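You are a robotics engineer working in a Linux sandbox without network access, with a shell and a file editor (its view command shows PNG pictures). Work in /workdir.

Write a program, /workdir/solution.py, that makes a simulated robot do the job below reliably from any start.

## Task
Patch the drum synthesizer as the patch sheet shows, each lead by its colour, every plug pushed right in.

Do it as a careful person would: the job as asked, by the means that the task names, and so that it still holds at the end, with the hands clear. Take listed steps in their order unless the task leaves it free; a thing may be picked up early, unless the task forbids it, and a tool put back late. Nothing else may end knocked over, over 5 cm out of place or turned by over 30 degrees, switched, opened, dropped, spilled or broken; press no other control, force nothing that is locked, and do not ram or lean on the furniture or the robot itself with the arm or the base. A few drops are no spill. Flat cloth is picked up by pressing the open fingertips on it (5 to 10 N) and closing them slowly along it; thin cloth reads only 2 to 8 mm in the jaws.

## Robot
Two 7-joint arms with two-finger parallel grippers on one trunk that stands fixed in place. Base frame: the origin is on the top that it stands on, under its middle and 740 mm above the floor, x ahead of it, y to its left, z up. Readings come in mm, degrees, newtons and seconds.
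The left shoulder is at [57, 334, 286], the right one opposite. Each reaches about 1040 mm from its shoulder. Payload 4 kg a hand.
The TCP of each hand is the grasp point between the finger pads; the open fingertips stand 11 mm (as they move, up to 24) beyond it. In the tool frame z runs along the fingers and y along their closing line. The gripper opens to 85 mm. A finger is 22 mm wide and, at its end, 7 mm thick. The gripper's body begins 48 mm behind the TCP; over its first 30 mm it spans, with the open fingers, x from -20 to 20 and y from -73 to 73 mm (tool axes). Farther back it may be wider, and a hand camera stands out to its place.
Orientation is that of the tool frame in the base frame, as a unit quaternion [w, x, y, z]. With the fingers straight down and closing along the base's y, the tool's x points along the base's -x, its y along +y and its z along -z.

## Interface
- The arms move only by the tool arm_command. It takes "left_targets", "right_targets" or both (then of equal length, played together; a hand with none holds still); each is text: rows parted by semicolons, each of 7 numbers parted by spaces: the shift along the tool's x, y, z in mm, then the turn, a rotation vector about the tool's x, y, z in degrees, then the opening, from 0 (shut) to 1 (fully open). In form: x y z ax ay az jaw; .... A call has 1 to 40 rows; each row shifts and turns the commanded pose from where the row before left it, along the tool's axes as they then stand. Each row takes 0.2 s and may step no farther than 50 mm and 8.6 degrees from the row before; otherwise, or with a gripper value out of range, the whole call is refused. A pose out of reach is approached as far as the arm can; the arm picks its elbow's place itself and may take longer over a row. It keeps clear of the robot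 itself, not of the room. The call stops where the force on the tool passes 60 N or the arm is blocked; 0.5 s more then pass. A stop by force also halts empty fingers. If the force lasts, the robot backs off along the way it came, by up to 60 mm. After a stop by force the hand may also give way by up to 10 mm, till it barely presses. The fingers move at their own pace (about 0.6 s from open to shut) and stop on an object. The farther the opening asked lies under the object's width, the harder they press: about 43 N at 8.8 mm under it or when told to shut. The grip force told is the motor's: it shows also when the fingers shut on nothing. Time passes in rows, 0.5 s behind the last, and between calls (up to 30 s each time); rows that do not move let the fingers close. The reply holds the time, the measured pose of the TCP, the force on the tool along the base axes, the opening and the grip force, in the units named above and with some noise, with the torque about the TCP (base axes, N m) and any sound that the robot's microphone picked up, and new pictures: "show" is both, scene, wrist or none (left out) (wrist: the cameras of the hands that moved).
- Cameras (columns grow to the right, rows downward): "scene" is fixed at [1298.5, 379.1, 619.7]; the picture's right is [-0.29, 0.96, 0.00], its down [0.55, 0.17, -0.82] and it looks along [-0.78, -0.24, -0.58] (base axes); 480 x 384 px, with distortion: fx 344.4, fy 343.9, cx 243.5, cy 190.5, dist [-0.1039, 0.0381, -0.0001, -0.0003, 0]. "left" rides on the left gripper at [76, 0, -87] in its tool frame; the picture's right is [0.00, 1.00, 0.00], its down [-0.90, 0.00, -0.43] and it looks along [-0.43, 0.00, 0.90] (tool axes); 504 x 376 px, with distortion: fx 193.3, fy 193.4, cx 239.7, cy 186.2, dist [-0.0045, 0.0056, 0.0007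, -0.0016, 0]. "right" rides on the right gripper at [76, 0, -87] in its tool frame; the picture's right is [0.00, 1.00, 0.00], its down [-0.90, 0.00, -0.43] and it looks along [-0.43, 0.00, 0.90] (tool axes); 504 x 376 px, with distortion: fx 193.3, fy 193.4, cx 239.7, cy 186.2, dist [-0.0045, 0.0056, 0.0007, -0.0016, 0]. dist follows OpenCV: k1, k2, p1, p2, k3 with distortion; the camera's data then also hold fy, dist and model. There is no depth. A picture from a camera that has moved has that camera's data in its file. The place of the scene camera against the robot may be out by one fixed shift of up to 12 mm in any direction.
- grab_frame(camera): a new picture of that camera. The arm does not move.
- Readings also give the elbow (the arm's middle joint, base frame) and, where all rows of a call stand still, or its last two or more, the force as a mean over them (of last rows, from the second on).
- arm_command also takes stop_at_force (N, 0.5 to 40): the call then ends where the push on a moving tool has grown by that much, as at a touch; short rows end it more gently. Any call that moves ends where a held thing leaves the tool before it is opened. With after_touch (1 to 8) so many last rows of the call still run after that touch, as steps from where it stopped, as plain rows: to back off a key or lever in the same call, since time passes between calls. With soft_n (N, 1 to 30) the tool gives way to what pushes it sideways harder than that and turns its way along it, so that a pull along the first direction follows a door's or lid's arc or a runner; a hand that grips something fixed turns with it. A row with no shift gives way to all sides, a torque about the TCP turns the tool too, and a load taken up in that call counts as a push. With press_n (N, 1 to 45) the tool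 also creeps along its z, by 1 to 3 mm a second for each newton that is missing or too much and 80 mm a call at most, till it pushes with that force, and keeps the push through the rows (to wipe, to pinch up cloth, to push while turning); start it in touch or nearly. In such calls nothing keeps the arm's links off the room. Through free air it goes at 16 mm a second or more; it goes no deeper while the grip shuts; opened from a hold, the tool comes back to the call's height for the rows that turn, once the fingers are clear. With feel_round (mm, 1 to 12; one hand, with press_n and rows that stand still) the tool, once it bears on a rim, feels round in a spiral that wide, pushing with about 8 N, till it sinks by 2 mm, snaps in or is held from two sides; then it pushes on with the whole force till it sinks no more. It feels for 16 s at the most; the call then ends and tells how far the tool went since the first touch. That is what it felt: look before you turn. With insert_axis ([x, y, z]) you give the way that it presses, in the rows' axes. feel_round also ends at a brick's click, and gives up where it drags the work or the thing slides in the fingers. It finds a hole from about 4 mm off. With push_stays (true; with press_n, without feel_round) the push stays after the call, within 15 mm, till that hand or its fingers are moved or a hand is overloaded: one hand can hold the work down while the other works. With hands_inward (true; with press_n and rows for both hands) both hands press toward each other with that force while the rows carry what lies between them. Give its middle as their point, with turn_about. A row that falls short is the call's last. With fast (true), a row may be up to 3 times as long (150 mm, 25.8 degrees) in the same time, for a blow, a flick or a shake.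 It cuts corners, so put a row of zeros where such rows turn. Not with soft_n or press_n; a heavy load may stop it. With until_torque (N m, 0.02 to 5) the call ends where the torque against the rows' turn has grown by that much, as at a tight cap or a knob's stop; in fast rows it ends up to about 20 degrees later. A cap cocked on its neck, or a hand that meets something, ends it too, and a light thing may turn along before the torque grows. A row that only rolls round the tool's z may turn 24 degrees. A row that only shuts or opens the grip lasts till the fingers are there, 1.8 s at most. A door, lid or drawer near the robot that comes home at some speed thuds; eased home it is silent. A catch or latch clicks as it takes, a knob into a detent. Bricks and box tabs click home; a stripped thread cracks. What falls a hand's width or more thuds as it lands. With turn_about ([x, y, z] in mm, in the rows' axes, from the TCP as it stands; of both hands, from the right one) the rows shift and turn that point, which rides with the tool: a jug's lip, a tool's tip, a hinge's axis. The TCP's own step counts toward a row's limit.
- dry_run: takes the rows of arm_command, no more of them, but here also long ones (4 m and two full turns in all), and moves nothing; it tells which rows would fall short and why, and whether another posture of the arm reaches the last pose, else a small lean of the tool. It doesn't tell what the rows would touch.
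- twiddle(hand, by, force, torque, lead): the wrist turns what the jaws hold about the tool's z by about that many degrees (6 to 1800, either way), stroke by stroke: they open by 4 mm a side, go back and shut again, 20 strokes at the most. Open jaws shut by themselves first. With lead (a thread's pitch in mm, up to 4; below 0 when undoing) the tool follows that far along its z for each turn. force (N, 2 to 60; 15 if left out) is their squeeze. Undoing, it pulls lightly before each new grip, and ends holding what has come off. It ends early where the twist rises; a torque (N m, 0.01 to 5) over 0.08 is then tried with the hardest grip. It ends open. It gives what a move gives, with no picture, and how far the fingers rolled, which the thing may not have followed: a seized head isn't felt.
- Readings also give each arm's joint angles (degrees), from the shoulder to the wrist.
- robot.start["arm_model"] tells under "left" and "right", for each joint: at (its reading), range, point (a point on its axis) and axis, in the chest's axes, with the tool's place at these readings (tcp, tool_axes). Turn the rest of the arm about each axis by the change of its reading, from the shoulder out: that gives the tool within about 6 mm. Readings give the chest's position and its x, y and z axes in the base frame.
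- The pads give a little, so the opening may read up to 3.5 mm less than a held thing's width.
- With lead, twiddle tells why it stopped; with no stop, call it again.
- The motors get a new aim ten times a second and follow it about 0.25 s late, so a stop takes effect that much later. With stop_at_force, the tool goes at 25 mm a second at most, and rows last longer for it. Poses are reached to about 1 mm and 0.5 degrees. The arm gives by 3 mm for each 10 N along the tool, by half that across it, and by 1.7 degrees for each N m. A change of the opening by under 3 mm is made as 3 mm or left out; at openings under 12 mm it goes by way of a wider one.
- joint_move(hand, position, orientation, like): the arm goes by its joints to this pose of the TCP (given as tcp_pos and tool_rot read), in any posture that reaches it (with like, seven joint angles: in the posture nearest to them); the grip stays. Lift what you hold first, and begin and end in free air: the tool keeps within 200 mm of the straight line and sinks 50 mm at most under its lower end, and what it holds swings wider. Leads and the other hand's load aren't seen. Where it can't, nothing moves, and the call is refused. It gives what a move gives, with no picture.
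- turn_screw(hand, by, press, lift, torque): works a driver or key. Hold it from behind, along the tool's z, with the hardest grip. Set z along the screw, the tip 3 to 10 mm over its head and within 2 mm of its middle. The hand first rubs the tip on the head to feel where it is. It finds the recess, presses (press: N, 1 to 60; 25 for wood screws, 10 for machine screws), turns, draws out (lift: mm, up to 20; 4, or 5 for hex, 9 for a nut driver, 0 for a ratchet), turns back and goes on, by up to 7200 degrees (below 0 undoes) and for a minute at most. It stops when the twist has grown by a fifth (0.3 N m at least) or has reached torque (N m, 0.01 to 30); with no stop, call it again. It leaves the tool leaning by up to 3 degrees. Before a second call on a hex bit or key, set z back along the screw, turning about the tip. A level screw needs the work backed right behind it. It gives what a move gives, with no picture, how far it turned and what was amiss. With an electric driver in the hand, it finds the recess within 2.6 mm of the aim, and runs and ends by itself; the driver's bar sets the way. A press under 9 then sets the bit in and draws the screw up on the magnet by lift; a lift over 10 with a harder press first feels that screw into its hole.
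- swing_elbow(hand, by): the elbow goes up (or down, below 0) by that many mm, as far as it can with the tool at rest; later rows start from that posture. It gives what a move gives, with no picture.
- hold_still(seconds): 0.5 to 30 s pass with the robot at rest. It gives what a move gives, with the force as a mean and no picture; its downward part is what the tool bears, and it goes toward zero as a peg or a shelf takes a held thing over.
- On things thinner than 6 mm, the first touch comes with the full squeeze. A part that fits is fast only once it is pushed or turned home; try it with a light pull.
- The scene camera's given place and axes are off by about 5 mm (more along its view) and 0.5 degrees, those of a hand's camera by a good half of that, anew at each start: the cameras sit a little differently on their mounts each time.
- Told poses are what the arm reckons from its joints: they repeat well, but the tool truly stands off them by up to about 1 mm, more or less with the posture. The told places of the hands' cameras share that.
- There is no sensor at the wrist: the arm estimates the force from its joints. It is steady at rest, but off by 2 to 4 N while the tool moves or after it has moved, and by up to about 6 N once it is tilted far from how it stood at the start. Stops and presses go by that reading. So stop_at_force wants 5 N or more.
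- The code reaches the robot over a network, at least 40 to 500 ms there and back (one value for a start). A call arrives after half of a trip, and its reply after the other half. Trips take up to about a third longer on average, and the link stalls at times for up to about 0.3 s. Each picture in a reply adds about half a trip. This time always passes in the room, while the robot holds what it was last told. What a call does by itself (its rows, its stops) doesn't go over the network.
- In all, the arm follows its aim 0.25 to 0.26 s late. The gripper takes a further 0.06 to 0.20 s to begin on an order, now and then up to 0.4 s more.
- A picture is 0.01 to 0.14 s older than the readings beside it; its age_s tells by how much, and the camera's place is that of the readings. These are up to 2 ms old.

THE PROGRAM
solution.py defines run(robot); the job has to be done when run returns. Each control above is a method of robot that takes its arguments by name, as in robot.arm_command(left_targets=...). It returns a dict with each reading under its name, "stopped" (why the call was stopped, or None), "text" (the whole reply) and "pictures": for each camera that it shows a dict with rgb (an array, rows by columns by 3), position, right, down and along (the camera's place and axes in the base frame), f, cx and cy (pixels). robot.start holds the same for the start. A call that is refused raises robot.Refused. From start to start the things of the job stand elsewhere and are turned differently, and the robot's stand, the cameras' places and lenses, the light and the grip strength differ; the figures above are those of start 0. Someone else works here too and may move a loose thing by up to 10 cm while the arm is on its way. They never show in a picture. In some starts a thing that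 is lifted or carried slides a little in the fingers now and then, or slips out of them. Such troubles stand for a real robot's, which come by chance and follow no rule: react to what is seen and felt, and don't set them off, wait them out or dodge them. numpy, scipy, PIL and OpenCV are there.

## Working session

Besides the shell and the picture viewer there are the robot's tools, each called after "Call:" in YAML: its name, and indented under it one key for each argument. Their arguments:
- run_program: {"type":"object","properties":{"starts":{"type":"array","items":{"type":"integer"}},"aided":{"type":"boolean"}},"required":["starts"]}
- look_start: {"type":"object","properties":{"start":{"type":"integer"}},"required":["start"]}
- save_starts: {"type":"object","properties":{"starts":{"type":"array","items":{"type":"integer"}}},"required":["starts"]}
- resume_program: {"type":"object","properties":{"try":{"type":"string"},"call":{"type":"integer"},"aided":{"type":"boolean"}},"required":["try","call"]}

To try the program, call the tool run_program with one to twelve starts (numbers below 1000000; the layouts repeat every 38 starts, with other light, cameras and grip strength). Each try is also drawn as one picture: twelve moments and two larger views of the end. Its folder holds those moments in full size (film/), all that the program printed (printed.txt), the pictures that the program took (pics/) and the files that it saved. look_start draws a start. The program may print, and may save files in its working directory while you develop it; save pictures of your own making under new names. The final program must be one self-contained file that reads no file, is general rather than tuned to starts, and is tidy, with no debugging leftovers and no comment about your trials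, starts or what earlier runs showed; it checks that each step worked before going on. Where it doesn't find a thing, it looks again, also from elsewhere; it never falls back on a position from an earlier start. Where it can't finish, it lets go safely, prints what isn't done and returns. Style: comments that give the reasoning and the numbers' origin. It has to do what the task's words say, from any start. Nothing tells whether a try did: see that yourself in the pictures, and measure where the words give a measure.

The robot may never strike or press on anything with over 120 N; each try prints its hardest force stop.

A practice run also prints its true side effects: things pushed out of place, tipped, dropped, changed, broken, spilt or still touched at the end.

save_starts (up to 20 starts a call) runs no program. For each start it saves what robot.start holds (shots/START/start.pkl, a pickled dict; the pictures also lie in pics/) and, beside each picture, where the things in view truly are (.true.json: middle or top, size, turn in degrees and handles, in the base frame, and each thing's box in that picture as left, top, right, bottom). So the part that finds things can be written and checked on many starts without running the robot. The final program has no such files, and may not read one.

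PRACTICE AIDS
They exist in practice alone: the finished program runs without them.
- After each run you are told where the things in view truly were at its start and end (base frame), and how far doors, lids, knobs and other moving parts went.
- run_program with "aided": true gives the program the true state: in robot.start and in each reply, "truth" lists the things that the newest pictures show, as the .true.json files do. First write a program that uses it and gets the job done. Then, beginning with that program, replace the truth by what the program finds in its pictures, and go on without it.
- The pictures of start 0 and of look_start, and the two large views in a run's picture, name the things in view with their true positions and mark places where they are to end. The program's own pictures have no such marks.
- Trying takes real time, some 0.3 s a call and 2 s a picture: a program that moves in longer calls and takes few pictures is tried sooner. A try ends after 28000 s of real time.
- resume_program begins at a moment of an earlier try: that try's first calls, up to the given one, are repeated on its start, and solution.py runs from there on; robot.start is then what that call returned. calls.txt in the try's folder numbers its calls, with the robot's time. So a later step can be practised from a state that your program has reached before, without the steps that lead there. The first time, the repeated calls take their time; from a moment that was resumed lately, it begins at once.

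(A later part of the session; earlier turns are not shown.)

```bash
cd /workdir; cat src/50_room*; sed -n 1,330p src/60_job*
```

```text
# ---------------------------------------------------------------------------
# What the hand has to keep clear of, and the poses that follow from it
# ---------------------------------------------------------------------------

CASE = ((-40.0, -73.0, 0.0), (208.0, 168.0, PANEL_Z))           # u, v, height
BOARD = ((-373.0, -109.0, -20.0), (225.0, 202.0, BOARD_Z))
KNOBS = ((-12.0, KNOB_V - 12, 0.0), (180.0, KNOB_V + 12, PANEL_Z + 17))
CORD = 390.0                        # its length between the plugs
RELEASE_OPENING = 20.0              # the fingers pass a barrel, a 5 mm cord does not pass between
DEEP_BITE, FLAT_BITE = 9.0, 6.3     # how far the fingers reach past a plug's axis; the ground allows the second


class Room:
    """The synthesizer, the sheet, and the plugs as they were last seen."""

    def __init__(self, panel):
        self.panel = panel
        self.board = panel          # the board stays, should the synthesizer shift on it
        self.sheet = None
        self.seated = {}            # jack: the colour of the plug that stands in it
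        self.lying = {}             # colour: plugs

    def standing(self, jack):
        return Plug(self.panel.jack(jack) + UP * BARREL / 2, -UP)

    def anchors(self, colour):
        """Where a lead's cord leaves its seated plugs."""
        return [self.standing(jack).tail for jack in self.seated if self.seated[jack] == colour]

    def block(self, box):
        return np.array([self.panel.place(*corner) for corner in itertools.product(*zip(*box))])

    def ground(self, points):
        over = [box_distance(frame.local(points) * (1, 1, 0), *box) <= 0
                for frame, box in ((self.panel, CASE), (self.board, BOARD))]
        return np.select(over, [PANEL_Z, BOARD_Z], 0.0)

    def in_sight(self, place, camera):
        ray = np.linspace(place, camera, 60)[1:]
        return (ray[:, 2] > self.ground(ray)).all()

    def gap(self, points, besides=None, nudge=0.0):
        """The least distance from the points to anything but one plug, less a margin
        for how well its place is known. The fingers may all but touch the ground,
        and may push loose plugs aside by the nudge."""
        if (points[:, 2] < self.ground(points) + 0.2).any():
            return -np.inf
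        local = self.panel.local(points)
        gaps = [box_distance(local, *KNOBS) - 6, np.linalg.norm(points[:, :2], axis=1) - 90]    # the trunk
        if besides is None or self.ground(besides.middle) < PANEL_Z:
            gaps.append(box_distance(local, *CASE) - 4)
        if self.sheet:
            gaps.append(self.sheet.distance(points) - 25)
        low = points[points[:, 2] < PANEL_Z + 60]
        if len(low):
            gaps += [self.standing(jack).distance(low) - 1 for jack in self.seated]
            gaps += [plug.distance(low) - 1 + nudge for plug in itertools.chain(*self.lying.values())
                     if besides is None or np.linalg.norm(plug.middle - besides.middle) > 10]
        return min(gap.min() for gap in gaps)

    def clear(self, poses, opening, besides=None, nudge=0.0):
        return all(self.gap(pose.to_base(hand_points(round(opening))), besides, nudge) > 0 for pose in poses)

    def arm_gap(self, shoulder, elbow, wrist):
        """From the sheet to the arm's links, which are about 95 mm thick, less a margin."""
        if self.sheet is None:
            return np.inf
        return min(self.sheet.distance(np.linspace(shoulder, elbow, 20)).min() - 60,
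                   self.sheet.distance(np.linspace(elbow, wrist, 12)).min() - 65)

    def cord_clearance(self, pose):
        """From the cords, which leave the seated plugs straight up for some 40 mm."""
        points = pose.to_base(hand_points(round(RELEASE_OPENING)))
        tails = [self.standing(jack).tail for jack in self.seated]
        return min([segment_distance(points, tail, tail + UP * 40).min() for tail in tails] + [15.0])

    def among_loops(self, pose):
        """Whether a finished lead's cord is long enough to pass round a part of the hand."""
        points = pose.to_base(np.vstack(hand_parts(RELEASE_OPENING)))
        loops = [ends for ends in map(self.anchors, set(self.seated.values())) if len(ends) == 2]
        return any(np.linalg.norm(points[:, None] - ends, axis=2).sum(1).min() < CORD for ends in loops)


# The parts that a plug can be held by: their place along it, and their thickness.
HANDLES = {'barrel': (0.0, 2 * RADIUS), 'relief': (-BARREL / 2 - 13, 2 * RELIEF_RADIUS),
           'pin': (BARREL / 2 + 16, 2 * PIN_RADIUS), 'ends': (0.0, BARREL)}


class Grasp(namedtuple('Grasp', 'lean skew flipped handle bite', defaults=(0, False, 'barrel', DEEP_BITE))):
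    """A way to take a plug.

    The hand leans back over the cord, so that it need not lie flat when the
    plug is upright; flipped, it leans over the pin. A skew swings the hand away
    from a wall, and the closing pads then turn the plug into line with them.
    """

    @property
    def opening(self):
        return HANDLES[self.handle][1] + 10 + abs(self.skew) / 5

    def pose(self, plug):
        ahead = (-1 if self.flipped else 1) * plug.axis @ turn(UP * self.skew).T
        up = level_frame(Plug(plug.middle, ahead))[2]
        # The finger's upper corner stays 6 mm short of the barrel's front.
        back = min(2 * HALF_FINGER * np.cos(np.radians(self.lean)) - BARREL / 2 + 6, HALF_FINGER)
        corner = plug.middle + HANDLES[self.handle][0] * plug.axis - back * ahead - self.bite * up
        return Pose.placing((-HALF_FINGER, 0, fingertip(2 * RADIUS)), corner,
                            yaw_of(ahead), self.lean + np.degrees(np.arcsin(ahead[2])))

    def deepest(self, plug, ground):
        """The same grasp with as deep a bite as the ground allows, which keeps the plug from turning."""
        deep = self._replace(bite=DEEP_BITE)
        corners = deep.pose(plug).to_base([(x, y * self.opening, fingertip(2 * RADIUS))
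                                           for x in (-HALF_FINGER, HALF_FINGER) for y in (-0.8, 0.8)])
        lack = np.max(ground(corners) + RADIUS - FLAT_BITE - corners[:, 2])
        return deep._replace(bite=DEEP_BITE - max(lack, 0) / level_frame(plug)[2, 2])

    def held(self):
        """The plug in the tool frame, once the fingers have shut."""
        plug = Plug(np.zeros(3), heading(0))
        pose = self._replace(skew=0).pose(plug)
        return plug.in_tool(pose.p, pose.R)


class EndGrasp(Grasp):
    """For a plug so near a wall that no finger fits beside it: the fingertips stand on its
    pin and its relief, and take the barrel by its ends.

    The skew is here how far the plug lies off the fingers' middle, and the bite counts from its top.
    """

    def pose(self, plug):
        return Pose.placing((self.skew, 0, fingertip(BARREL)), plug.middle + UP * (RADIUS - self.bite),
                            yaw_of(plug.axis) + (-90 if self.flipped else 90), self.lean)

    def deepest(self, plug, ground):
        """The fingertips feel their way down, at most to the axis of a plug that lies on the ground."""
        return self._replace(bite=plug.middle[2] - ground(plug.middle))


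def upright(held, tip, yaw):
    """The pose that holds a plug pin down, with its tip at a place."""
    return Pose.placing(held.tip, tip, yaw, np.degrees(np.arctan2(held.axis[2], held.axis[0])) - 90)


def winding(path, anchor):
    """How far a held lead's cord, which starts out behind the hand, ends up wound round it."""
    angles = [yaw_of(anchor - pose.p) - pose.yaw - 180 for pose in trace(path)]
    return abs(np.unwrap([wrap(angles[0]), *angles], period=360)[-1])


# ---------------------------------------------------------------------------
# The job
# ---------------------------------------------------------------------------

HIGH_Z = 400.0                      # a move by the joints, which may sink by 50, stays clear here
CLEAR_Z = 325.0                     # here the fingertips pass over a loop that stands upright
CARRY_Z = 190.0                     # lower, so that the lead's other plug is dragged less
HOVER = 80.0                        # a pin this far over the panel shows above most cords
LOOK_OPENING = 50.0
PRESS_OPENING = 10.5                # the fingers pass the relief and bear on the barrel's shoulder
ENTRY_PUSH = 12.0                   # N; more would turn the plug in the fingers where it misses
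HOME_PUSH, HARDEST_PUSH = 45.0, 55.0    # N; the most that press_n gives, and just under the arm's own stop
GIVE = np.array([0.15, 0.15, 0.3])  # mm per N of a hand that points down, as the interface tells
DETENT = 16.0                       # the depth at which the jack's spring meets the pin
PROUD = 2.0                         # a cord under the barrel leaves it 4 mm proud


class Job:
    """The arm nearer to the synthesizer does the work; the other one stands aside."""

    def __init__(self, robot):
        self.robot = robot
        readings = dict(robot.start)
        self.hand, self.idle = (Arm(robot, name, readings) for name in ('left', 'right'))
        self.room = None
        self.patch = {}             # colour: its two jacks
        self.whereabouts = {}       # colour: where to look first for its loose plugs
        self.tried = []             # where a plug was reached for, and by which of its parts
        self.setbacks = Counter()   # colour: the steps that seated no plug
        self.entry_yaws = {}        # jack: the turn of the hand that entered its plug
        self.home = {}              # jack: how proud its plug felt, once it was right in
        self.holding = None         # the colour and the grasp of the plug in the fingers

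    @property
    def panel(self):
        return self.room.panel

    @property
    def front(self):
        return self.panel.yaw - 90

    def open_jacks(self, colour):
        return [jack for jack in self.patch[colour] if jack not in self.room.seated]

    # ----- getting about -----

    def move(self, *poses, step=48.0):
        """Follows a path: by feel where a pull on a cord would drag the synthesizer."""
        hand = self.hand
        path = trace([hand.pose, *map(hand.unwound, poses)], step, 8.0)
        tethered = self.holding and self.room.anchors(self.holding[0])
        risky = [bool(tethered) or self.room.among_loops(pose) for pose in [hand.pose, *path]]
        for by_feel, legs in itertools.groupby(zip(path, risky, risky[1:]), lambda leg: leg[1] or leg[2]):
            stretch = [leg[0] for leg in legs]
            if not by_feel:
                hand.go(*stretch)
            elif not hand.feel(*stretch):
                raise Snag('something holds the hand back')

    def ease(self, pose):
        """By how much the arm stays short of straight and of folded, and clear of the sheet."""
        hand = self.hand
        return min(hand.spare_reach(pose), hand.span(pose) - LEAST_SPAN, self.room.arm_gap(*hand.joints(pose)))

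    def route(self, goal, height, via=()):
        """A clear way up, across and down that the arm can follow, or None."""
        hand = self.hand
        stops = [hand.pose, *map(hand.unwound, [*via, goal])]
        for z in height + np.arange(4) * 60:
            path = [hand.drawn_in(stop.at_height(z)) if stop.p[2] < z else stop for stop in stops] + stops[-1:]
            if self.room.clear(trace([hand.pose, *path], 30, 10)[1:], hand.opening, nudge=RADIUS):
                return path if hand.reaches(*path) else None
        return None

    def traverse(self, path):
        """Follows a route piece by piece with the elbow raised, to pass over the sheet."""
        hand = self.hand
        for pose in trace([hand.pose, *path], 110, 35):
            hand.lift_elbow()
            self.move(pose)

    def empty_route(self, goal):
        """An empty hand goes over the loops rather than through them. It points down while
        it turns past straight ahead, for in line with the forearm the wrist would flip over."""
        hand = self.hand
        middle = trace([hand.pose, hand.unwound(goal)])[2:-2]
        crossing = any(self.room.among_loops(pose.at_height(max(pose.p[2], CARRY_Z))) for pose in middle)
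        ahead = [pose._replace(pitch=20) for pose in middle
                 if pose.pitch > 20 and abs(pose.yaw - hand.outward(pose.p)) < 5]
        ways = itertools.product([CLEAR_Z] * crossing + [CARRY_Z - 40], [ahead[:1]] * bool(ahead) + [[]])
        return next(filter(None, (self.route(goal, *way) for way in ways)), None)

    def way_up(self):
        """A path to above the loops. Where a joint is at its end, the hand has to turn as it
        rises; over a far jack it has to lean toward the robot and draw back."""
        hand, here = self.hand, self.hand.pose
        out = heading(hand.outward(here.p))
        leaning = np.clip(here.pitch + 25 * np.sign(out @ heading(here.yaw)), -40, 60)
        for swing, back, pitch in itertools.product((0, 30, -30), (0, 30, 60, 100, 150), (here.pitch, leaning)):
            top = Pose(here.at_height(max(CLEAR_Z, here.p[2] + 30)).p - out * back, here.yaw + swing, pitch)
            low = Pose(here.p + UP * 30, here.yaw + swing / 3, here.pitch + (pitch - here.pitch) / 3)
            if hand.spare_reach(top) > -10 and self.room.clear([top], hand.opening) and hand.reaches(low, top):
                return low, top
        return here.moved(UP * 30), hand.drawn_in(here.at_height(max(CLEAR_Z, here.p[2] + 30)))

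    def withdraw(self):
        """Rises out of the cords. One that has caught is given slack and shaken off."""
        hand = self.hand
        for swing, tilt in ((40, -20), (-80, 35), (90, -35), (-120, 20), (70, 0)):
            try:
                return self.move(*self.way_up())
            except Snag:
                if not hand.stopped_by_force:
                    raise Trouble('the arm cannot rise in this posture') from None
                here = hand.pose
                slack = here.moved(0.3 * (self.panel.middle - here.p)).at_height(max(here.p[2] - 50, PANEL_Z + 75))
                note('  hooked', here.p, hand.force)
                hand.feel(slack, slack._replace(yaw=here.yaw + swing, pitch=np.clip(here.pitch + tilt, -35, 35)))
        self.move(*self.way_up())

    def look_from(self, *stands):
        """A picture from the first place, yaw and pitch of the camera that can be reached, or None."""
        if self.hand.contorted:
            self.recover()
        self.hand.opening = FULL_OPENING
        for stand in stands:
            pose = Pose.placing(CAMERA, *stand)
            if self.ease(pose) > 0 and (path := self.empty_route(pose)):
                self.traverse(path)
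                return self.hand.picture()
        return None

    # ----- the survey -----

    def scene(self):
        view = View('scene', self.robot.grab_frame(camera='scene')['pictures']['scene'])
        view.hide(self.hand.parts() + self.idle.parts())
        return view

    def find_panel(self, view):
        """Finds the synthesizer roughly, and brings one arm over it and the other out of the way."""
        _, panel = search_panel(view, (500, 0), 600, range(0, 360, 4), 4)
        if panel is None:
            raise Trouble('the synthesizer is not in view')
        self.room = Room(panel)
        self.hand, self.idle = sorted((self.hand, self.idle),
                                      key=lambda arm: np.linalg.norm(arm.shoulder - panel.middle))
        aside = self.idle.shoulder + (420, 220 * np.sign(self.idle.shoulder[1]), 120)
        self.idle.call(self.idle.rows_along([self.idle.pose._replace(p=aside)]))
        if not self.hand.unfold(Pose.placing(CAMERA, panel.place(50, 60, 400), self.front - 90, 15)):
            raise Trouble('the synthesizer is out of reach')

    def calibrate(self):
        """Fixes the panel's pose and the camera's mount from views at several angles."""
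        hand, side = self.hand, self.front - 90
        view = self.look_from((self.panel.place(84, 60, 290), side, 15))
        yaws = self.panel.yaw + np.arange(-12, 13)
        score, panel = search_panel(view or hand.picture(), self.panel.middle, 130, yaws, 2)
        if score < 0.4:
            raise Trouble('the synthesizer is not where it seemed to be')
        self.room = Room(panel)
        views = [view, self.look_from((panel.place(-50, 60, 230), side, -20)),
                 self.look_from((panel.place(84, 40, 270), self.front, 20))]
        views = [view for view in views if view]
        for reach in (8, 3.5):
            sightings = [(view, jacks) for view in views if len(jacks := spot_jacks(view, panel, reach)) >= 4]
            if len(sightings) < 2:
                raise Trouble('the jacks were seen in too few pictures')
            panel, mount, miss = adjust(panel, sightings, MOUNT_ERROR)
        if miss > 0.6:
            raise Trouble('the pictures of the panel do not agree')
        self.room = Room(panel)
        hand.mount, hand.gains = hand.mount + mount, hand.gains * white_balance(views, panel)
        note('panel', score, panel.origin, panel.yaw, mount, miss)

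    def read_sheet(self):
        looks = [functools.partial(self.look_from, (self.panel.place(u, 0, z), self.front, -25))
                 for u, z in ((-220, 380), (-170, 340))]
        for look in (looks[0], self.scene, looks[1], self.scene):
            view = look()
            score, sheet = search_sheet(view, self.panel) if view else (0, None)
            if score > 0.5:
                with contextlib.suppress(Trouble):
                    self.room.sheet, self.patch = sheet, read_patch(view, sheet)
                    return
        raise Trouble('the patch sheet could not be read')

    def survey(self):
        view = View('scene', self.robot.start['pictures']['scene'])
        for attempt in range(3):
            for arm in (self.hand, self.idle):
                # Even after the 50 mm that a move by the joints may sink, this is above the sheet.
                arm.call(arm.rows_along([arm.pose.at_height(max(arm.p[2], 380 + 40 * attempt))]))
            try:
                self.find_panel(self.scene() if attempt else view)
                self.calibrate()
                return self.read_sheet()
            except Trouble:
                note('survey', _why())
                if attempt == 2:
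                    raise

    def follow_panel(self, view, target=None):
        """Sets the panel right by its empty jacks, for it may have been shifted; tells whether it could.

        Three jacks fix it anywhere. Two will do where it stands as before or where its modules
        are seen, and so will the one aimed at, if that has not moved.
        """
        empty = [jack for jack in JACKS if jack not in self.room.seated]

        def sightings():
            near = spot_jacks(view, self.panel, 4, empty)
            yield self.panel, near, 3
            yield self.panel, spot_jacks(view, self.panel, 12, empty), 3
            yield self.panel, near, 1 if target in near else 2
            yaws = self.panel.yaw + np.arange(-40, 41, 2)
            if found := search_panel(without_leads(view), self.panel.middle, 130, yaws, 3)[1]:
                yield found, spot_jacks(view, found, 8, empty), 2

        for guess, jacks, least in sightings():
            if len(jacks) >= least:
                panel, _, miss = adjust(guess, [(view, jacks)])
                note('  follow', len(jacks), target in jacks, self.room.board.local(panel.middle)[:2] - DRAWING_MIDDLE, panel.yaw - self.room.board.yaw, miss)
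                if miss < 0.6:
                    self.room.panel = panel
                    return True
        note('  follow failed')
        return False

    # ----- finding plugs -----

    def plugs_in(self, view, colour):
        """What may be loose plugs of a colour, beside the synthesizer or on it."""
        room = self.room
        view.hide([room.sheet.corners, room.block(KNOBS)])
        view.hide([room.block(((u - 9, v - 9, PANEL_Z), (u + 9, v + 9, PANEL_Z + BARREL + RELIEF)))
                   for u, v in (JACK_PITCH * jack for jack in room.seated)])
        beside = copy.copy(view)
        beside.seen = view.seen.copy()
        beside.hide([room.block(CASE)])
        finds = search_plugs(beside, colour, room.ground)
        return finds if finds and finds[0].sure else finds + search_plugs(view, colour, room.ground, PANEL_Z)

    def overlook(self, u, v):
        """A picture from above a place. A far place needs a hand that leans back more."""
        return self.look_from(*[(self.panel.place(u, v - pitch - 25, 280), self.front, pitch)
                                for pitch in (20, 35, 50)])

    def look_across(self, plug):
        """A picture of a plug's side, which shows how it slopes; best from away from the case."""
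        side = level_frame(plug)[1]
        sights = [sign * side * 150 - UP * height for height in (220, 270) for sign in (1, -1)]
        sights.sort(key=lambda sight: -sight[2] - np.linalg.norm((plug.middle - sight - self.panel.middle)[:2]) / 10)
        # The camera looks 25 degrees behind the fingers, which hide the picture's lower part.
        return self.look_from(*[
            (plug.middle - sight, self.front, np.degrees(np.arctan2(sight @ self.panel.front, -sight[2])) + 15)
            for sight in sights if self.room.in_sight(plug.middle, plug.middle - sight)])

    def take_stock(self):
        """Notes where the leads lie, from a picture on each side of the synthesizer."""
        for place in ((330, 0), (-200, 110)):
            if view := self.overlook(*place):
                view.hide([self.room.block(CASE)])
                for colour in self.patch:
                    known = self.room.lying.setdefault(colour, [])
                    if len(known) < 2:
                        known += [find.plug for find in self.plugs_in(view, colour) if find.sure][:2 - len(known)]
        self.whereabouts = {colour: np.mean([plug.middle for plug in plugs], 0)
                            for colour, plugs in self.room.lying.items() if plugs}
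        note('stock', {c: [self.panel.local(p.middle)[:2].round().tolist() for p in P] for c, P in self.room.lying.items()})

    def confirm(self, colour, finds):
        """Measures finds with a second picture; gives the plugs that are sure, or that both pictures bear out."""
        views = [view for view in (finds[0].view, self.look_across(finds[0].plug)) if view]
        fits = [locate_plug(views, colour, find.plug, self.room.ground) for find in finds]
        note('  seen', colour, [(round(float(f.score), 1), self.panel.local(p.middle).round(), round(wrap(yaw_of(p.axis) - self.front)), round(np.degrees(np.arcsin(-p.axis[2]))), e.sum(1)) for f, (p, e) in zip(finds, fits)])
        return [plug for find, (plug, evidence) in zip(finds, fits) if find.sure or convincing(evidence.mean(0), 1.2)]

    def find(self, colour):
        """Looks for the loose plugs of a lead, first where they last were. What is doubtful has to wait."""
        self.room.lying[colour] = []
        middle = self.panel.local(self.whereabouts.get(colour, self.panel.middle))[:2]
        places = [(-170, 110), (330, 20), (84, 70), (-170, -30), (330, -130), (300, 150), (84, 190), (-330, 110)]
        places.sort(key=lambda place: np.linalg.norm(place - middle))
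        # A seated lead has drawn its other plug nearer.
        places.insert(0, np.clip(middle, (-150 if self.room.anchors(colour) else -230, -130), (340, 150)))
        doubtful, loose = [], len(self.open_jacks(colour))
        for place in places:
            view = self.overlook(*place)
            finds = self.plugs_in(view, colour) if view else []
            sure = [find for find in finds if find.sure][:loose]
            # A plug that has given trouble waits too, for the lead's other one may lie better.
            if len(sure) == loose or any(self.tries_at(find.plug.middle) < 2 for find in sure):
                return self.confirm(colour, sure)
            doubtful += finds
        for find in sorted(doubtful, key=lambda find: 0.5 * self.tries_at(find.plug.middle) - find.score)[:6]:
            if plugs := self.confirm(colour, [find]):
                return plugs
        raise Trouble(f'no loose {colour} plug is in sight')

    # ----- taking and laying down -----

    def fitting(self, grasps, plug, least_bite, nudge=0.0):
        """The grasps in which the hand can come straight down onto a plug.
        With leave to nudge other plugs, the arm may use up some of its margins too."""
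        room = self.room
        for grasp in grasps:
            grasp = grasp.deepest(plug, room.ground)
            pose = grasp.pose(plug)
            hover = pose.moved(UP * 60)
            if (grasp.bite >= least_bite and min(self.ease(pose), self.ease(hover)) > -1.5 * nudge
                    and room.clear(trace([hover, pose], 10)[::-1], grasp.opening, plug, nudge)
                    and room.clear([hover], LOOK_OPENING, plug)):
                yield grasp

    def yaws_for(self, held, jack, source):
        """The turns of the hand in which it can enter a plug, best first.

        The hand has to lean toward the robot to reach, but its last joint ends
        short of straight toward it. With a lead's second plug it stays on the side
        that this comes from, or it would be wound into the cord. With the first it
        takes the left, to which it turns least from the way that leads are laid out:
        the longer turn would draw the cord, and the other plug, behind the case.
        """
        place = self.panel.jack(jack)
        side = source - place if self.room.anchors(self.colour_of(jack)) else -self.panel.right
        outward, ranked = self.hand.outward(place), []
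        for sign, swing in itertools.product((-1, 1), range(80, 160, 15)):
```

```bash
cd /workdir; sed -n 331,842p src/60_job*
```

```text
            pose = upright(held, place - UP * (DETENT + 5), outward + sign * swing)
            if self.room.clear([pose], RELEASE_OPENING, nudge=RADIUS):
                turning = abs(sign * swing - wrap(yaw_of(side) - outward))
                ranked.append((abs(swing - 120) + 0.4 * turning - 3 * self.room.cord_clearance(pose), pose.yaw))
        return [yaw for _, yaw in sorted(ranked)]

    def direct_grasps(self, plug, jack, nudge):
        """The grasps from which a plug can go into its jack, best first."""
        grasps = [Grasp(lean, skew) for lean in (63, 58, 53, 48, 44) for skew in (0, 10, -10, 20, -20, 28, -28)]
        grasps.sort(key=lambda grasp: abs(grasp.skew) - 1.5 * grasp.lean)
        return (grasp for grasp in self.fitting(grasps, plug, 5.5, nudge)
                if self.yaws_for(grasp.held(), jack, plug.middle))

    def staging_grasps(self, plug, handle, nudge):
        """The grasps that will do to lay a plug elsewhere."""
        if handle == 'ends':
            kind, leans, skews = EndGrasp, (15, 0, -15), (0, 4, -4, 8, -8)
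        else:
            kind, leans, skews = Grasp, (0, 20, 40) if handle == 'barrel' else (0, 20), (0, 15, -15, 28, -28)
        grasps = [kind(lean, skew, flipped, handle) for lean in leans for flipped in (False, True) for skew in skews]
        grasps.sort(key=lambda grasp: abs(grasp.skew) + abs(grasp.lean - 20) / 4)
        return self.fitting(grasps, plug, 2.5, nudge)

    def tries_at(self, place, way=None):
        return sum(np.linalg.norm(place - where) < 20 for where, how in self.tried if way in (None, how))

    def plan(self, plugs, jack):
        """Chooses a plug, whether it goes straight to the jack, a grasp, and the way there.

        A plug that lies badly is laid elsewhere first, by whichever part of it
        is free. What has been tried at one place comes last there.
        """
        ways = [('direct', 0), ('direct', 2.5)]
        ways += [(handle, nudge) for nudge in (0, 3, 7) for handle in ('barrel', 'relief', 'pin')]
        ways += [('ends', 0), ('ends', 7)]
        choices = [(plug, way, nudge) for way, nudge in ways for plug in plugs]
        self.hand.opening = LOOK_OPENING
        for plug, way, nudge in sorted(choices, key=lambda choice: self.tries_at(choice[0].middle, choice[1])):
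            direct = way == 'direct'
            grasps = self.direct_grasps(plug, jack, nudge) if direct else self.staging_grasps(plug, way, nudge)
            grasps = deque(itertools.islice(grasps, 10))
            grasps.rotate(-3 * self.tries_at(plug.middle, way))
            for grasp in grasps:
                pose = grasp.pose(plug)
                path = self.empty_route(pose.moved(UP * 60))
                # A few degrees are kept in hand for what the last look may change.
                if path and self.hand.reaches(*path, *[pose._replace(yaw=pose.yaw + swing) for swing in (-6, 6)]):
                    self.tried.append((plug.middle, way))
                    note('  plan', way, nudge, grasp)
                    return plug, direct, grasp, path
        self.tried += [(plug.middle, 'none') for plug in plugs] * 2
        raise Trouble('no plug can be taken')

    def take(self, colour, plug, grasp, path):
        """Goes over a plug, looks again in case it was moved, and takes it up; gives the bite."""
        hand, room = self.hand, self.room
        self.traverse(path)
        seen, evidence = fit_plug([hand.picture()], colour, plug, level_frame(plug), (3, 3, 0.1, 5, 0.1))
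        note('take', colour, self.panel.local(seen.middle), seen.axis * 100, seen.middle - plug.middle, evidence.sum(1))
        if not convincing(evidence[0], 0.8):
            raise Trouble('the plug is no longer where it was')
        room.lying[colour] = [seen if other is plug else other for other in room.lying[colour]]
        grasp = grasp.deepest(seen, room.ground)
        pose = grasp.pose(seen)
        if room.gap(pose.to_base(hand_points(round(grasp.opening))), seen, 2 * RADIUS) < -3:
            raise Trouble('there is no room for the hand')
        hand.opening = grasp.opening
        self.move(pose.moved(UP * 45), pose.moved(UP * 24), step=20)
        hand.feel(pose, step=5)
        grasp = grasp._replace(bite=grasp.bite - (hand.p - pose.p)[2])
        if grasp.bite < 1:
            raise Trouble('the hand did not get down')
        hand.set_fingers(0)
        note('  grip', hand.width, hand.reading('finger_force'), grasp.bite, hand.p - pose.p, hand.force)
        self.holding = colour, grasp
        room.lying[colour] = []
        self.check_grip()
        self.move(hand.pose.moved(UP * 70), step=25)
        self.check_grip()
        return grasp.bite

    def gripping(self):
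        """Beside a thin part the fingers may have caught the barrel's end or the cord, which will do."""
        thickness = HANDLES[self.holding[1].handle][1]
        least = thickness - 2.5 if thickness >= 2 * RADIUS else 2.5
        return least < self.hand.width < max(thickness, 2 * RADIUS) + 2.5

    def check_grip(self):
        if not self.gripping():
            self.whereabouts[self.holding[0]] = self.hand.p
            self.let_go()
            raise Trouble('the plug is not in the fingers')

    def let_go(self):
        self.hand.set_fingers(max(self.hand.width + 6, RELEASE_OPENING))
        self.holding = None

    def slacken(self, path):
        """Goes back a little along a path on which the held lead has caught."""
        self.check_grip()
        self.hand.feel(self.hand.pose.moved(unit((path[0].p - self.hand.p) * (1, 1, 0) + UP) * 30))

    def free_spots(self, colour):
        """Places to lay a plug of a lead, best near the hand and where it came from, and not yet tried."""
        room, anchors, spots = self.room, self.room.anchors(colour), []
        for u, v in itertools.product((-150, -175, -200, -230, -260, 310, 340, 375), range(-60, 160, 30)):
            place = self.panel.place(u, v)
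            # A seated lead draws its plug back and turns it, unless it points away already.
            axis = unit((place - anchors[0]) * (1, 1, 0)) if anchors else self.panel.front
            spot = Plug(np.r_[place[:2], room.ground(place) + RADIUS], axis)
            if (all(np.linalg.norm(spot.tail - anchor) < CORD - 70 for anchor in anchors)
                    and room.gap(np.linspace(spot.tip, spot.tail, 8)) > 20):
                spots.append(spot)
        near = np.array([self.hand.p, self.whereabouts[colour]])
        return sorted(spots, key=lambda spot: np.linalg.norm((spot.middle - near)[:, :2], axis=1).mean()
                      + 150 * self.tries_at(spot.middle))

    def lay_down(self):
        """Lays the held plug where it can be taken the right way, even if it slides back a little."""
        (colour, grasp), hand = self.holding, self.hand
        spots, snagged = self.free_spots(colour), []
        for (spare, lean), spot in itertools.product(((25, 53), (10, 48), (0, 44), (0, 0)), spots):
            if len(snagged) == 3 or any(np.linalg.norm(spot.middle - place) < 80 for place in snagged):
                continue
            recoiled = spot._replace(middle=spot.middle - spare * spot.axis)
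            level = next(self.fitting([grasp._replace(skew=0)], spot, 0), None)
            if not (level and any(self.fitting([Grasp(lean)], recoiled, 0))):
                continue
            pose = level.pose(spot)
            crossing = self.room.ground(np.linspace(hand.p, pose.p, 20)).max() == PANEL_Z
            height = max(hand.p[2], (CARRY_Z if crossing else 90) + 60 * len(snagged))
            # A plug that has turned in the fingers may stand out below them by most of its length.
            if path := self.route(pose.moved(UP * 55), height):
                note('  lay', self.panel.local(spot.middle), wrap(yaw_of(spot.axis) - self.front), spare)
                try:
                    self.traverse(path)
                except Snag:
                    snagged.append(spot.middle)
                    self.slacken(path)
                    continue
                hand.feel(pose, step=5)
                self.let_go()
                self.whereabouts[colour] = spot.middle
                return self.move(hand.pose.moved(UP * 60), step=20)
        # Where no place will do, it is lowered on the spot, so that it does not fall.
        way = trace([hand.pose, hand.pose.at_height(0)], 5)
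        if way := list(itertools.takewhile(lambda pose: self.room.clear([pose], RELEASE_OPENING), way)):
            hand.feel(way[-1], step=5)
        self.whereabouts[colour] = hand.p
        self.let_go()
        raise Trouble('there is no free place to lay the plug')

    # ----- plugging in -----

    def carry(self, jack, held, yaws):
        """Brings the held plug upright over its jack; gives the turn of the hand."""
        hand, place = self.hand, self.panel.jack(jack)
        anchors, snags = self.room.anchors(self.holding[0]), 0
        for yaw in yaws:
            goal = hand.unwound(upright(held, place + UP * HOVER, yaw))
            # Passing the lead's seated plug on the wrong side would wind the cord round the hand.
            ways = [[]]
            for anchor, sign in itertools.product(anchors, (1, -1)):
                aside = anchor + unit(np.cross(UP, goal.p - hand.p)) * sign * 70
                ways.append([Pose(aside, *np.mean([hand.pose[1:], goal[1:]], 0))])
            ways.sort(key=lambda via: sum(winding([hand.pose, *via, goal], anchor) > 200 for anchor in anchors))
            for height in (CARRY_Z, CARRY_Z + 60, CARRY_Z + 120):
                path = self.route(goal, height, ways[0])
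                if snags > 4 or not (path and hand.reaches(*path, upright(held, place - UP * 40, yaw))):
                    break
                note('  carry', jack, yaw - hand.outward(place), height, len(ways[0]), [round(winding([hand.pose, *path], a)) for a in anchors])
                try:
                    self.move(*path, step=30)
                    return yaw
                except Snag:
                    snags += 1
                    self.slacken(path)
        raise Trouble('there is no way to the jack')

    def aim(self, jack, held, yaw):
        """Sees the jack and the held plug from two heights; gives the plug in the tool frame,
        and whether the panel was found.

        Both are seen by the same camera, so that its errors cancel.
        """
        hand, (colour, grasp) = self.hand, self.holding
        views, found = [], False
        for height in (HOVER, HOVER / 2):
            if views:
                self.move(upright(held, self.panel.jack(jack) + UP * height, yaw), step=15)
            self.check_grip()
            view = hand.picture()
            found |= self.follow_panel(view, jack)
            views.append(view.in_tool(hand.p, hand.R))
            held = fit_held(views, colour, grasp.held())
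            note('  held', colour, held.middle - grasp.held().middle, held.tip - grasp.held().tip, upright(held, UP, 0).pitch - grasp.lean + 90)
            entered = upright(held, self.panel.jack(jack) - UP * DETENT, yaw)
            gap = self.room.gap(entered.to_base(hand_points(2 * RADIUS)), nudge=2 * RADIUS)
            if gap < -2 or not hand.reaches(entered):
                raise Trouble('the plug has turned too far in the fingers')
        return held, found

    def sweep(self, pose):
        """Pushes cords off a jack with the pin, from a pose that has its tip just over the panel there.

        The pin first crosses the jack away from the camera, so that a cord which springs
        back lies on the side toward which the first combing goes. Then it circles the jack.
        """
        start = pose.moved(heading(pose.yaw) * RADIUS)
        circle = [pose.moved(heading(pose.yaw + angle) * 15) for angle in range(180, 541, 30)]
        self.move(start.moved(UP * 12), step=15)
        self.hand.feel(start, *circle, step=8, patience=1)
        self.hand.feel(pose, step=5)

    def enter(self, jack, held, yaw, shift):
        """Feels the pin into the jack; gives how deep it went, or None if it missed."""
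        hand, place = self.hand, self.panel.jack(jack)
        pose = upright(held, place + UP * 2.5 + heading(yaw) * shift, yaw)
        self.sweep(pose)
        self.check_grip()
        for push in (ENTRY_PUSH, 1.5 * ENTRY_PUSH):
            why = hand.call([STILL] * 2, press_n=push, feel_round=4, insert_axis=(-UP @ hand.R).tolist())
            depth, sank = (place - held.in_base(hand.p, hand.R).tip)[2], 'sank' in (why or '')
            note('  entry', jack, pose.pitch, held.in_base(hand.p, hand.R).tip - place, turn_between(pose.R, hand.R), hand.force, hand.width, hand.heard, (why or '')[30:70])
            # A pin in the jack stops at the spring or snaps past it. Where the plug folds up in
            # the fingers instead, the hand sinks farther, and in silence.
            deepest = PIN + 4 if 'snap' in hand.heard else DETENT + 8 if sank else 0
            if not self.gripping() or DETENT - 3 < depth < deepest:
                return min(depth, PIN)
            if not (sank and 6 < depth < DETENT):
                break
        if not hand.feel(pose.moved(UP * HOVER), step=8):
            return DETENT
        if depth > DETENT + 8:
            raise Trouble('the plug has folded up in the fingers')
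        return None

    def insert(self, jack):
        colour, grasp = self.holding
        held, source = grasp.held(), self.hand.p
        yaws = self.yaws_for(held, jack, source)
        # The camera is least sure of the pin's place along its own line of sight.
        for attempt, shift in enumerate((0, 0, 0, 2.5, -2.5)):
            yaw = self.carry(jack, held, yaws)
            with contextlib.suppress(Snag):
                held, found = self.aim(jack, held, yaw)
                # Where cords hide the jacks from two sides, the panel is taken to stand as before.
                if (found or attempt) and (depth := self.enter(jack, held, yaw, shift)) is not None:
                    self.let_go()
                    self.room.seated[jack], self.entry_yaws[jack] = colour, yaw
                    return self.push_home(jack, yaw, PIN - depth)
            yaws = sorted(self.yaws_for(held, jack, source), key=lambda other: abs(other - yaw) < 20)
        raise Trouble('the pin does not find the jack')

    # ----- pushing home -----

    def astride(self, jack, yaw, top, travel=0.0):
        """The poses with a fingertip on each side of a jack, as a function of their height over
        the panel and their shift along yaw. The hand leans only as much as the arm needs to
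        reach up to the top and along the travel."""
        def over(pitch, height, shift=0.0):
            # Leaning fingertips meet a plug's shoulder 4.6 mm from its middle.
            height += 4.6 * abs(np.tan(np.radians(pitch)))
            place = self.panel.jack(jack) + UP * height + heading(yaw) * shift
            return Pose.placing((0, 0, fingertip(PRESS_OPENING)), place, yaw, pitch)

        def merit(pitch):
            return min(-12, *[self.ease(over(pitch, top, shift)) for shift in (-travel, travel)]), -abs(pitch)

        return functools.partial(over, max(range(-20, 21, 2), key=merit))

    def height(self, over):
        """How high the fingertips are over the panel; over gives the poses astride a jack."""
        return self.hand.p[2] - over(0).p[2]

    def bear(self, force):
        """Changes the downward push to this force, and eases any that acts sideways."""
        hand = self.hand
        shift = (hand.force - UP * force) * GIVE
        hand.call([np.r_[shift @ hand.R / 3, 0, 0, 0]] * 3 + [STILL] * 2)

    def touch(self, over, proud, wait=0):
        """Sets the fingertips on the shoulder of a plug that is about so proud, after
        leaving it alone for some seconds; gives how proud it is."""
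        hand = self.hand
        for spare in (5, 10, 16):
            hand.set_fingers(RELEASE_OPENING)
            hand.feel(over(BARREL + max(proud, 0) + spare))
            hand.wait(wait if spare == 5 else 0)
            hand.set_fingers(PRESS_OPENING)
            # Fingers that stay wider apart have met the barrel or a cord.
            if hand.width < PRESS_OPENING + 2:
                hand.feel(over(BARREL - 7), step=2.5, patience=0)
                break
        note('  touch', self.height(over) - BARREL, spare, wait, hand.width, hand.force)
        return self.height(over) - BARREL

    def press(self, over):
        """Presses on the shoulder that the fingertips rest on; tells whether they did rest on one."""
        hand = self.hand
        if hand.width >= PRESS_OPENING + 2:
            return False
        # Shut on the relief, the fingertips cannot be wedged off the narrow shoulder.
        hand.set_fingers(0)
        if hand.width < 2 * RELIEF_RADIUS - 3:
            note('  no relief', hand.width)
            return False
        hand.call([STILL] * 7, press_n=HOME_PUSH, insert_axis=(-UP @ hand.R).tolist())
        note('  press', self.height(over) - BARREL, hand.width, (hand.p - over(0).p)[:2], hand.force, hand.heard)
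        for _ in range(3):
            if self.height(over) > BARREL + 2.5 * PROUD:
                self.bear(HARDEST_PUSH)
                note('  boost', self.height(over) - BARREL, hand.width, hand.force, hand.heard, hand.readings['stopped'])
        self.bear(3)
        return True

    def comb(self, over, sign):
        """Sweeps the fingers along the panel past a plug, to push out a cord that lies under it."""
        hand, landings = self.hand, []
        hand.feel(over(BARREL + 10))
        # Fingers that come down on a cord would pass over the next one, so they try elsewhere.
        for start in (20, 13, 32, 42):
            hand.feel(over(self.height(over), -sign * start))
            hand.feel(over(-3, -sign * start), step=5)
            landings.append((max(self.height(over), 0), start))
            if landings[-1][0] < 2:
                break
            hand.feel(over(landings[-1][0] + 8, -sign * start))
        level, start = min(landings)
        if level < 12:
            # On the panel the fingertips are eased off; a cord that they stand on they drag along.
            level += 1.5 if level < 2 else 0
            hand.feel(over(self.height(over), -sign * start), over(level, -sign * start), step=5)
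            hand.feel(over(min(level, 4), sign * 14), step=3)
        note('  comb', sign, level, start, hand.force, landings)
        hand.feel(over(self.height(over)), over(BARREL + 10))

    def push_home(self, jack, yaw, proud):
        """Presses an entered plug right in, combing in one direction after another if it stays proud.

        A cord that the hand or the pin has pushed aside leans on the pin, and the barrel
        takes it down. So such a cord mostly lies ahead of the hand, and seldom behind it.
        """
        hand, misses = self.hand, 0
        inward = np.sign(wrap(hand.outward(self.panel.jack(jack)) - yaw))
        # Plugs that are right in feel alike to 0.5 mm, though all may be a millimetre off.
        usual = np.median(list(self.home.values()) or 0.5)
        rounds = (0, 0), (0, -1), (90, -1), (90, 1), (0, 1), (45, -1), (45, 1), (135, 1), (135, -1)
        for count, (swing, sign) in enumerate(rounds):
            tolerance, travel = min(0.9 + 0.15 * count, 1.8), 42 * abs(sign)
            over = self.astride(jack, yaw + inward * swing, BARREL + 12, travel)
            if not hand.reaches(over(BARREL + 12), over(0, -travel), over(0, travel)):
                continue
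            if sign and not misses and proud < 3 * PROUD:
                self.comb(over, sign)
            proud = self.touch(over, proud)
            # A cord under the barrel is pressed flat, but lifts it again: mostly within seconds.
            if proud > -5 and self.press(over):
                proud = self.touch(over, self.height(over) - BARREL, wait=12)
                if 0.4 < proud - usual < tolerance:
                    proud = self.touch(over, proud, wait=60)
            hand.set_fingers(RELEASE_OPENING)
            misses, proud = (misses + 1, 0) if proud <= -5 else (0, min(proud, PIN - DETENT))
            if not misses and proud - usual < tolerance:
                self.home[jack] = proud
            if jack in self.home or misses == 2:
                break
        hand.feel(self.astride(jack, yaw, BARREL + 15)(BARREL + 15))
        self.withdraw()
        # Either the plug has come out, or the synthesizer has shifted.
        if misses:
            self.inspect(jack)

    def unseat(self, jack):
        self.whereabouts[self.room.seated.pop(jack)] = self.panel.middle
        self.home.pop(jack, None)

    def push_again(self, jack):
        """Returns to a plug from above, turned as when it was entered if that can be."""
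        self.hand.opening = RELEASE_OPENING
        for yaw in self.entry_yaws[jack] + np.array([0, 180, 45, -45, 90, -90]):
            if path := self.empty_route(self.astride(jack, yaw, BARREL + 70)(BARREL + 70)):
                self.traverse(path)
                return self.push_home(jack, yaw, 2 * PROUD)
        raise Trouble('there is no way to the plug')

    def inspect(self, missed=None):
        """Sees from several sides how high the plugs stand, for a cord may since have lifted one,
        and whether there is one in the jack where the fingers missed it."""
        room, views, rises = self.room, [], np.arange(-1, 9.1, 0.5)
        self.hand.wait(60)
        for bearing in self.panel.yaw + np.array([210, 170, 70, 30]):
            # From here the plugs are seen about 45 degrees from above, and the hand is beside the loops.
            place = self.panel.middle + heading(bearing) * 190 + UP * 185
            with contextlib.suppress(Trouble):
                if view := self.look_from(*[(place, bearing + 180 + swing, 48) for swing in (0, -30, 30, -45, 45)]):
                    views.append(view)
        if not any(map(self.follow_panel, views)):
            raise Trouble('the jacks are hidden')
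        sightings = [(view, jacks) for view in views if (jacks := spot_jacks(view, self.panel, 4))]
        room.panel = adjust(self.panel, sightings)[0]
        for jack, colour in list(room.seated.items()):
            plugs = Plug(room.standing(jack).middle + np.outer(rises, UP), np.tile(-UP, (len(rises), 1)))
            score = sum(Outlines(view, plug_layers(view, colour), plugs).standing() for view in views)
            note('  inspect', jack, len(views), rises[score.argmax()], score[rises >= PROUD + 1].max() - score[rises < PROUD].max(), score.max(), sum(jack in jacks for _, jacks in sightings))
            # A plug in its jack scores over 0.3 a view. Any one sign that it is gone may deceive.
            signs = [jack in jacks for _, jacks in sightings] + [jack == missed, score.max() < 0.3 * len(views)]
            if sum(signs) >= 2:
                self.unseat(jack)
            # Cords that cross a plug can make it seem proud by up to 0.06 of the score.
            elif score[rises >= PROUD + 1].max() > score[rises < PROUD].max() + 0.1:
                self.home.pop(jack, None)

    # ----- the whole -----

    def colour_of(self, jack):
        return next(colour for colour, jacks in self.patch.items() if jack in jacks)

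    def plug_one(self, colour):
        """Brings one plug of a lead a step nearer to its jack."""
        # The nearer plug goes first, to the nearer jack, so that the other is dragged least. But a hand's
        # width off the board the table may end, and the unbending cord would swing the outer plug over its edge.
        plugs = sorted(self.find(colour), key=lambda plug: np.linalg.norm(plug.middle - self.panel.middle))
        if box_distance(self.room.board.local(plugs[-1].middle), *BOARD) > 125:
            plugs.reverse()
        self.room.lying[colour], self.whereabouts[colour] = plugs, plugs[-1].middle
        jack = min(self.open_jacks(colour), key=lambda jack: np.linalg.norm(self.panel.jack(jack) - plugs[0].middle))
        plug, direct, grasp, path = self.plan(plugs, jack)
        if self.take(colour, plug, grasp, path) > 4 and direct:
            self.insert(jack)
        else:
            self.lay_down()

    def recover(self):
        """Leaves the hand empty, clear of everything, and the arm in an easy posture."""
        hand = self.hand
        if self.holding:
            try:
                self.check_grip()
                self.lay_down()
            except (Trouble, self.robot.Refused):
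                note('  recover', _why())
                self.let_go()
        # A move by the joints strays from the straight way, so it begins as high as can be, and never in a cord.
        with contextlib.suppress(Trouble, self.robot.Refused):
            self.withdraw()
            if hand.reaches(hand.pose.at_height(HIGH_Z)):
                self.move(hand.pose.at_height(HIGH_Z))
        if not hand.stopped_by_force:
            note('  unfold from', hand.p, hand.reading('joint angles'))
            hand.unfold(Pose(self.panel.place(50, 60, HIGH_Z), self.front, 15))
            note('  unfolded', hand.p, hand.reading('joint angles'))

    def attempt(self, step, *arguments):
        """Tells whether a step got through; if not, the hand is made ready for the next."""
        try:
            if self.hand.contorted:
                self.recover()
            step(*arguments)
            return True
        except (Trouble, self.robot.Refused) as trouble:
            print(f'Setback at {self.hand.readings["time"]:.0f} s: {trouble}.')
            note('TROUBLE', *arguments, _why())
            self.recover()
            return False

    def next_colour(self):
        """A lead that is begun is finished first. Those on the board come before those on the table."""
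        def order(colour):
            u = self.panel.local(self.whereabouts.get(colour, self.panel.place(1000, 0)))[0]
            return self.setbacks[colour] // 5, len(self.open_jacks(colour)), u > 0, abs(u)

        todo = [colour for colour in self.patch if self.open_jacks(colour) and self.setbacks[colour] < 10]
        return min(todo, key=order, default=None)

    def prepare(self):
        self.survey()
        self.take_stock()

    def work(self):
        for _ in range(5):
            while colour := self.next_colour():
                before = len(self.room.seated)
                self.attempt(self.plug_one, colour)
                if len(self.room.seated) > before:
                    self.tried.clear()
                else:
                    self.setbacks[colour] += 1
            seen = self.attempt(self.inspect)
            doubtful = [jack for jack in self.room.seated if jack not in self.home]
            if seen and not doubtful and not self.next_colour():
                break
            for jack in doubtful:
                self.attempt(self.push_again, jack)
        self.recover()

    def shortfalls(self):
        return [f'the {colour} plug in module {jack[0] + 1}, jack {jack[1] + 1} is '
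                + ('not right in' if jack in self.room.seated else 'missing')
                for colour, jacks in self.patch.items() for jack in jacks if jack not in self.home]


def run(robot):
    job = Job(robot)
    try:
        job.prepare()
    except (Trouble, robot.Refused) as trouble:
        print(f'Nothing is patched: {trouble}.')
        return
    job.work()
    shortfalls = job.shortfalls()
    print(f'Not done: {"; ".join(shortfalls)}.' if shortfalls else 'Every lead is patched.')
```

```bash
cd /workdir; cat dev/t_held.py; echo ------; cat dev/fr.py; echo -----; cat dev/sub.py; ls runs | tail; cat b.sh fin.sh
```

```text
from off import *
from fr import draw,sheet_of
import re,os,time
old={};s=open('/workdir/src_034/40_leads.py').read();s=s[s.index('def fit_held'):s.index('def convincing')].replace('fit_held','fit_old');exec(s)
D=[]
if os.path.exists('/tmp/held.pkl'): D=pickle.load(open('/tmp/held.pkl','rb'))
else:
  for run in sorted(os.listdir('/workdir/runs')):
    if not run.startswith('030') or run.endswith('64'): continue
    st,V,room=views_of(run);H=[]
    for l in notes(run):
        if m:=re.search(r"plan direct .*lean=(\d+)",l): lean=int(m[1])
        if m:=re.search(r" grip \S+ \S+ (\S+)",l): bite=float(m[1])
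        if m:=re.match(r"#(\d+) .* held (\w+)",l): H.append(int(m[1]));col=m[2]
        if (m:=re.search(r"entry \(\d, \d\) \S+ \[(.*?)\]",l)) and len(H)>=2:
            T=[]
            for c in H[-2:]:
                v=V[c];a=Arm(Fake(st),v.name,v.rd);t=v.in_tool(a.p,a.R);t.rgb=t.rgb.astype(np.float16);t.lens={k:x for k,x in t.lens.items() if k!='rgb'};t.rd=None;t.seen=t.seen.astype(np.uint8);T.append(t)
            D.append((run,col,lean,bite,T,[float(x) for x in m[1].split()]));H=[]
  pickle.dump(D,open('/tmp/held.pkl','wb'))
ims=[];E=[];t0=time.time()
for run,col,lean,bite,T,e in D:
    for t in T: t.rgb=t.rgb.astype(np.float32);t.seen=t.seen.astype(np.float32)
    g=Grasp(lean,bite=bite).held();a=fit_old(T,col,g);b=fit_held(T,col,g);d=b.tip-a.tip;E.append(np.linalg.norm(d))
    if E[-1]>1.5:
        print(run,T[0].call,col,'old',a.tip-g.tip,'%.0f'%(upright(a,UP,0).pitch-lean+90),'new',b.tip-g.tip,'%.0f'%(upright(b,UP,0).pitch-lean+90),'entry',e)
        ims+=[draw(t,[(b,(0,255,0)),(a,(0,0,255))],g.middle+g.axis*12,46,4) for t in T]
    T.clear()
print(len(E),np.percentile(E,[50,75,90,100]),time.time()-t0)
if ims: sheet_of(ims[:30],6)
------
"""views of a run of the final build, from its pics"""
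from off import *
import os
def frames(run):
    d='/workdir/runs/'+run
    F=[f for i,f in sorted((int(os.path.basename(f).split('_')[0]),f) for f in glob.glob(d+'/pics/*.png')) if i]
    G=[int(l.split()[0]) for l in open(d+'/calls.txt') if 'grab' in l]
    def pic(f):
        p=json.load(open(f[:-3]+'json'));p['rgb']=cv2.imread(f)[:,:,::-1].copy();return p
    s=pic(d+'/pics/000_left.png');ax=np.array([s[k] for k in('right','down','along')]);R0=np.diag([-1.,1,-1]);A=ax@R0
    P={i:pic(f) for i,f in zip(G,F)}
    def tool(i):
        p=P[i];ax=np.array([p[k] for k in('right','down','along')]);R=ax.T@A;u,_,vt=np.linalg.svd(R);R=u@vt
        return np.array(p['position'])-R@CAMERA,R
    def view(i,w=85,cal=None):
        v=View('left',P[i],*(cal or C));p,R=tool(i);v.hide([p+x@R.T for x in hand_parts(w)[:-1]]);v.p,v.R,v.call=p,R,i;return v
    C=(np.ones(3,np.float32),np.zeros(6))
    V=[view(i) for i in G[:3]]
    _,panel=search_panel(V[0],V[0].position,200,np.arange(30,60),2)
    for reach in (8,3.5):
        S=[(v,j) for v in V if len(j:=spot_jacks(v,panel,reach))>=4];panel,mount,miss=adjust(panel,S,MOUNT_ERROR)
    C=(white_balance(V,panel),mount);room=Room(panel);room.sheet=search_sheet(view(G[3]),panel)[1]
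    return G,view,room,C
PATCH={'red': [(0, 0), (1, 0)], 'white': [(0, 1), (2, 3)], 'yellow': [(1, 1), (3, 0)], 'blue': [(1, 2), (2, 0)], 'green': [(2, 1), (3, 1)], 'purple': [(2, 2), (3, 3)]}
def draw(v,plugs,centre,half,sc=6,marks=()):
    c=v.project(centre);M=np.array([[sc,0,(half-c[0])*sc],[0,sc,(half-c[1])*sc]])
    im=cv2.warpAffine(np.clip(v.rgb[:,:,::-1]*0.9,0,255).astype(np.uint8),M,(2*half*sc,)*2,flags=cv2.INTER_CUBIC)
    f=lambda p:tuple(int(x) for x in (v.project(p)-c+half)*sc)
    for pl,col in plugs:
        side=unit(np.cross(pl.axis,pl.middle-v.position))
        for a,b,r in((-14,14,7),(14,44,3.1),(-24,-14,4.4)):
            for s in(1,-1): cv2.line(im,f(pl.middle+a*pl.axis+s*r*side),f(pl.middle+b*pl.axis+s*r*side),col,1)
        cv2.circle(im,f(pl.tip),2,col,-1)
    for m in marks: cv2.drawMarker(im,f(m),(255,0,255),cv2.MARKER_CROSS,10,1)
    cv2.putText(im,str(v.call),(5,18),0,0.6,(0,255,255),2);return im
def sheet_of(ims,cols):
    while len(ims)%cols: ims.append(ims[0]*0)
    cv2.imwrite('/workdir/v/a.png',np.vstack([np.hstack(ims[i:i+cols]) for i in range(0,len(ims),cols)]))
-----
def sub(f,a,b):
    f='/workdir/src/'+f;s=open(f).read();assert s.count(a)==1,(f,a,s.count(a));open(f,'w').write(s.replace(a,b))
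def swap(f,first,nxt,b):
    """replaces from the text first up to the text nxt"""
    f='/workdir/src/'+f;s=open(f).read();assert s.count(first)==1,(first,s.count(first));i=s.index(first);j=s.index(nxt,i+1);open(f,'w').write(s[:i]+b+s[j:])
033_start377
033_start378
033_start379
033_start64
034_start1052
034_start1053
034_start1060
034_start1061
034_start1062
034_start1063
#!/bin/bash
# b.sh extra-files...: builds solution.py
cd /workdir; cat src/*.py "$@" > solution.py; python -m py_compile solution.py
#!/bin/bash
# builds the final solution.py: the sources without their notes
cd /workdir; cat src/*.py | grep -v -E '^\s*note\(' > solution.py; python -m py_compile solution.py; grep -n -E 'note\(|_why' solution.py; awk 'length>120{print FILENAME": "FNR": "length}' solution.py
```

```bash
cd /workdir/dev; sed -i 's#/tmp/held.pkl#/tmp/held030.pkl#g' t_held.py; time timeout 550 python t_held.py
```

```text
Traceback (most recent call last):
  File "/workdir/dev/t_held.py", line 18, in <module>
    v=V[c];a=Arm(Fake(st),v.name,v.rd);t=v.in_tool(a.p,a.R);t.rgb=t.rgb.astype(np.float16);t.lens={k:x for k,x in t.lens.items() if k!='rgb'};t.rd=None;t.seen=t.seen.astype(np.uint8);T.append(t)
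      ~^^^
KeyError: 57

real	0m0.867s
user	0m0.823s
sys	0m0.169s
```

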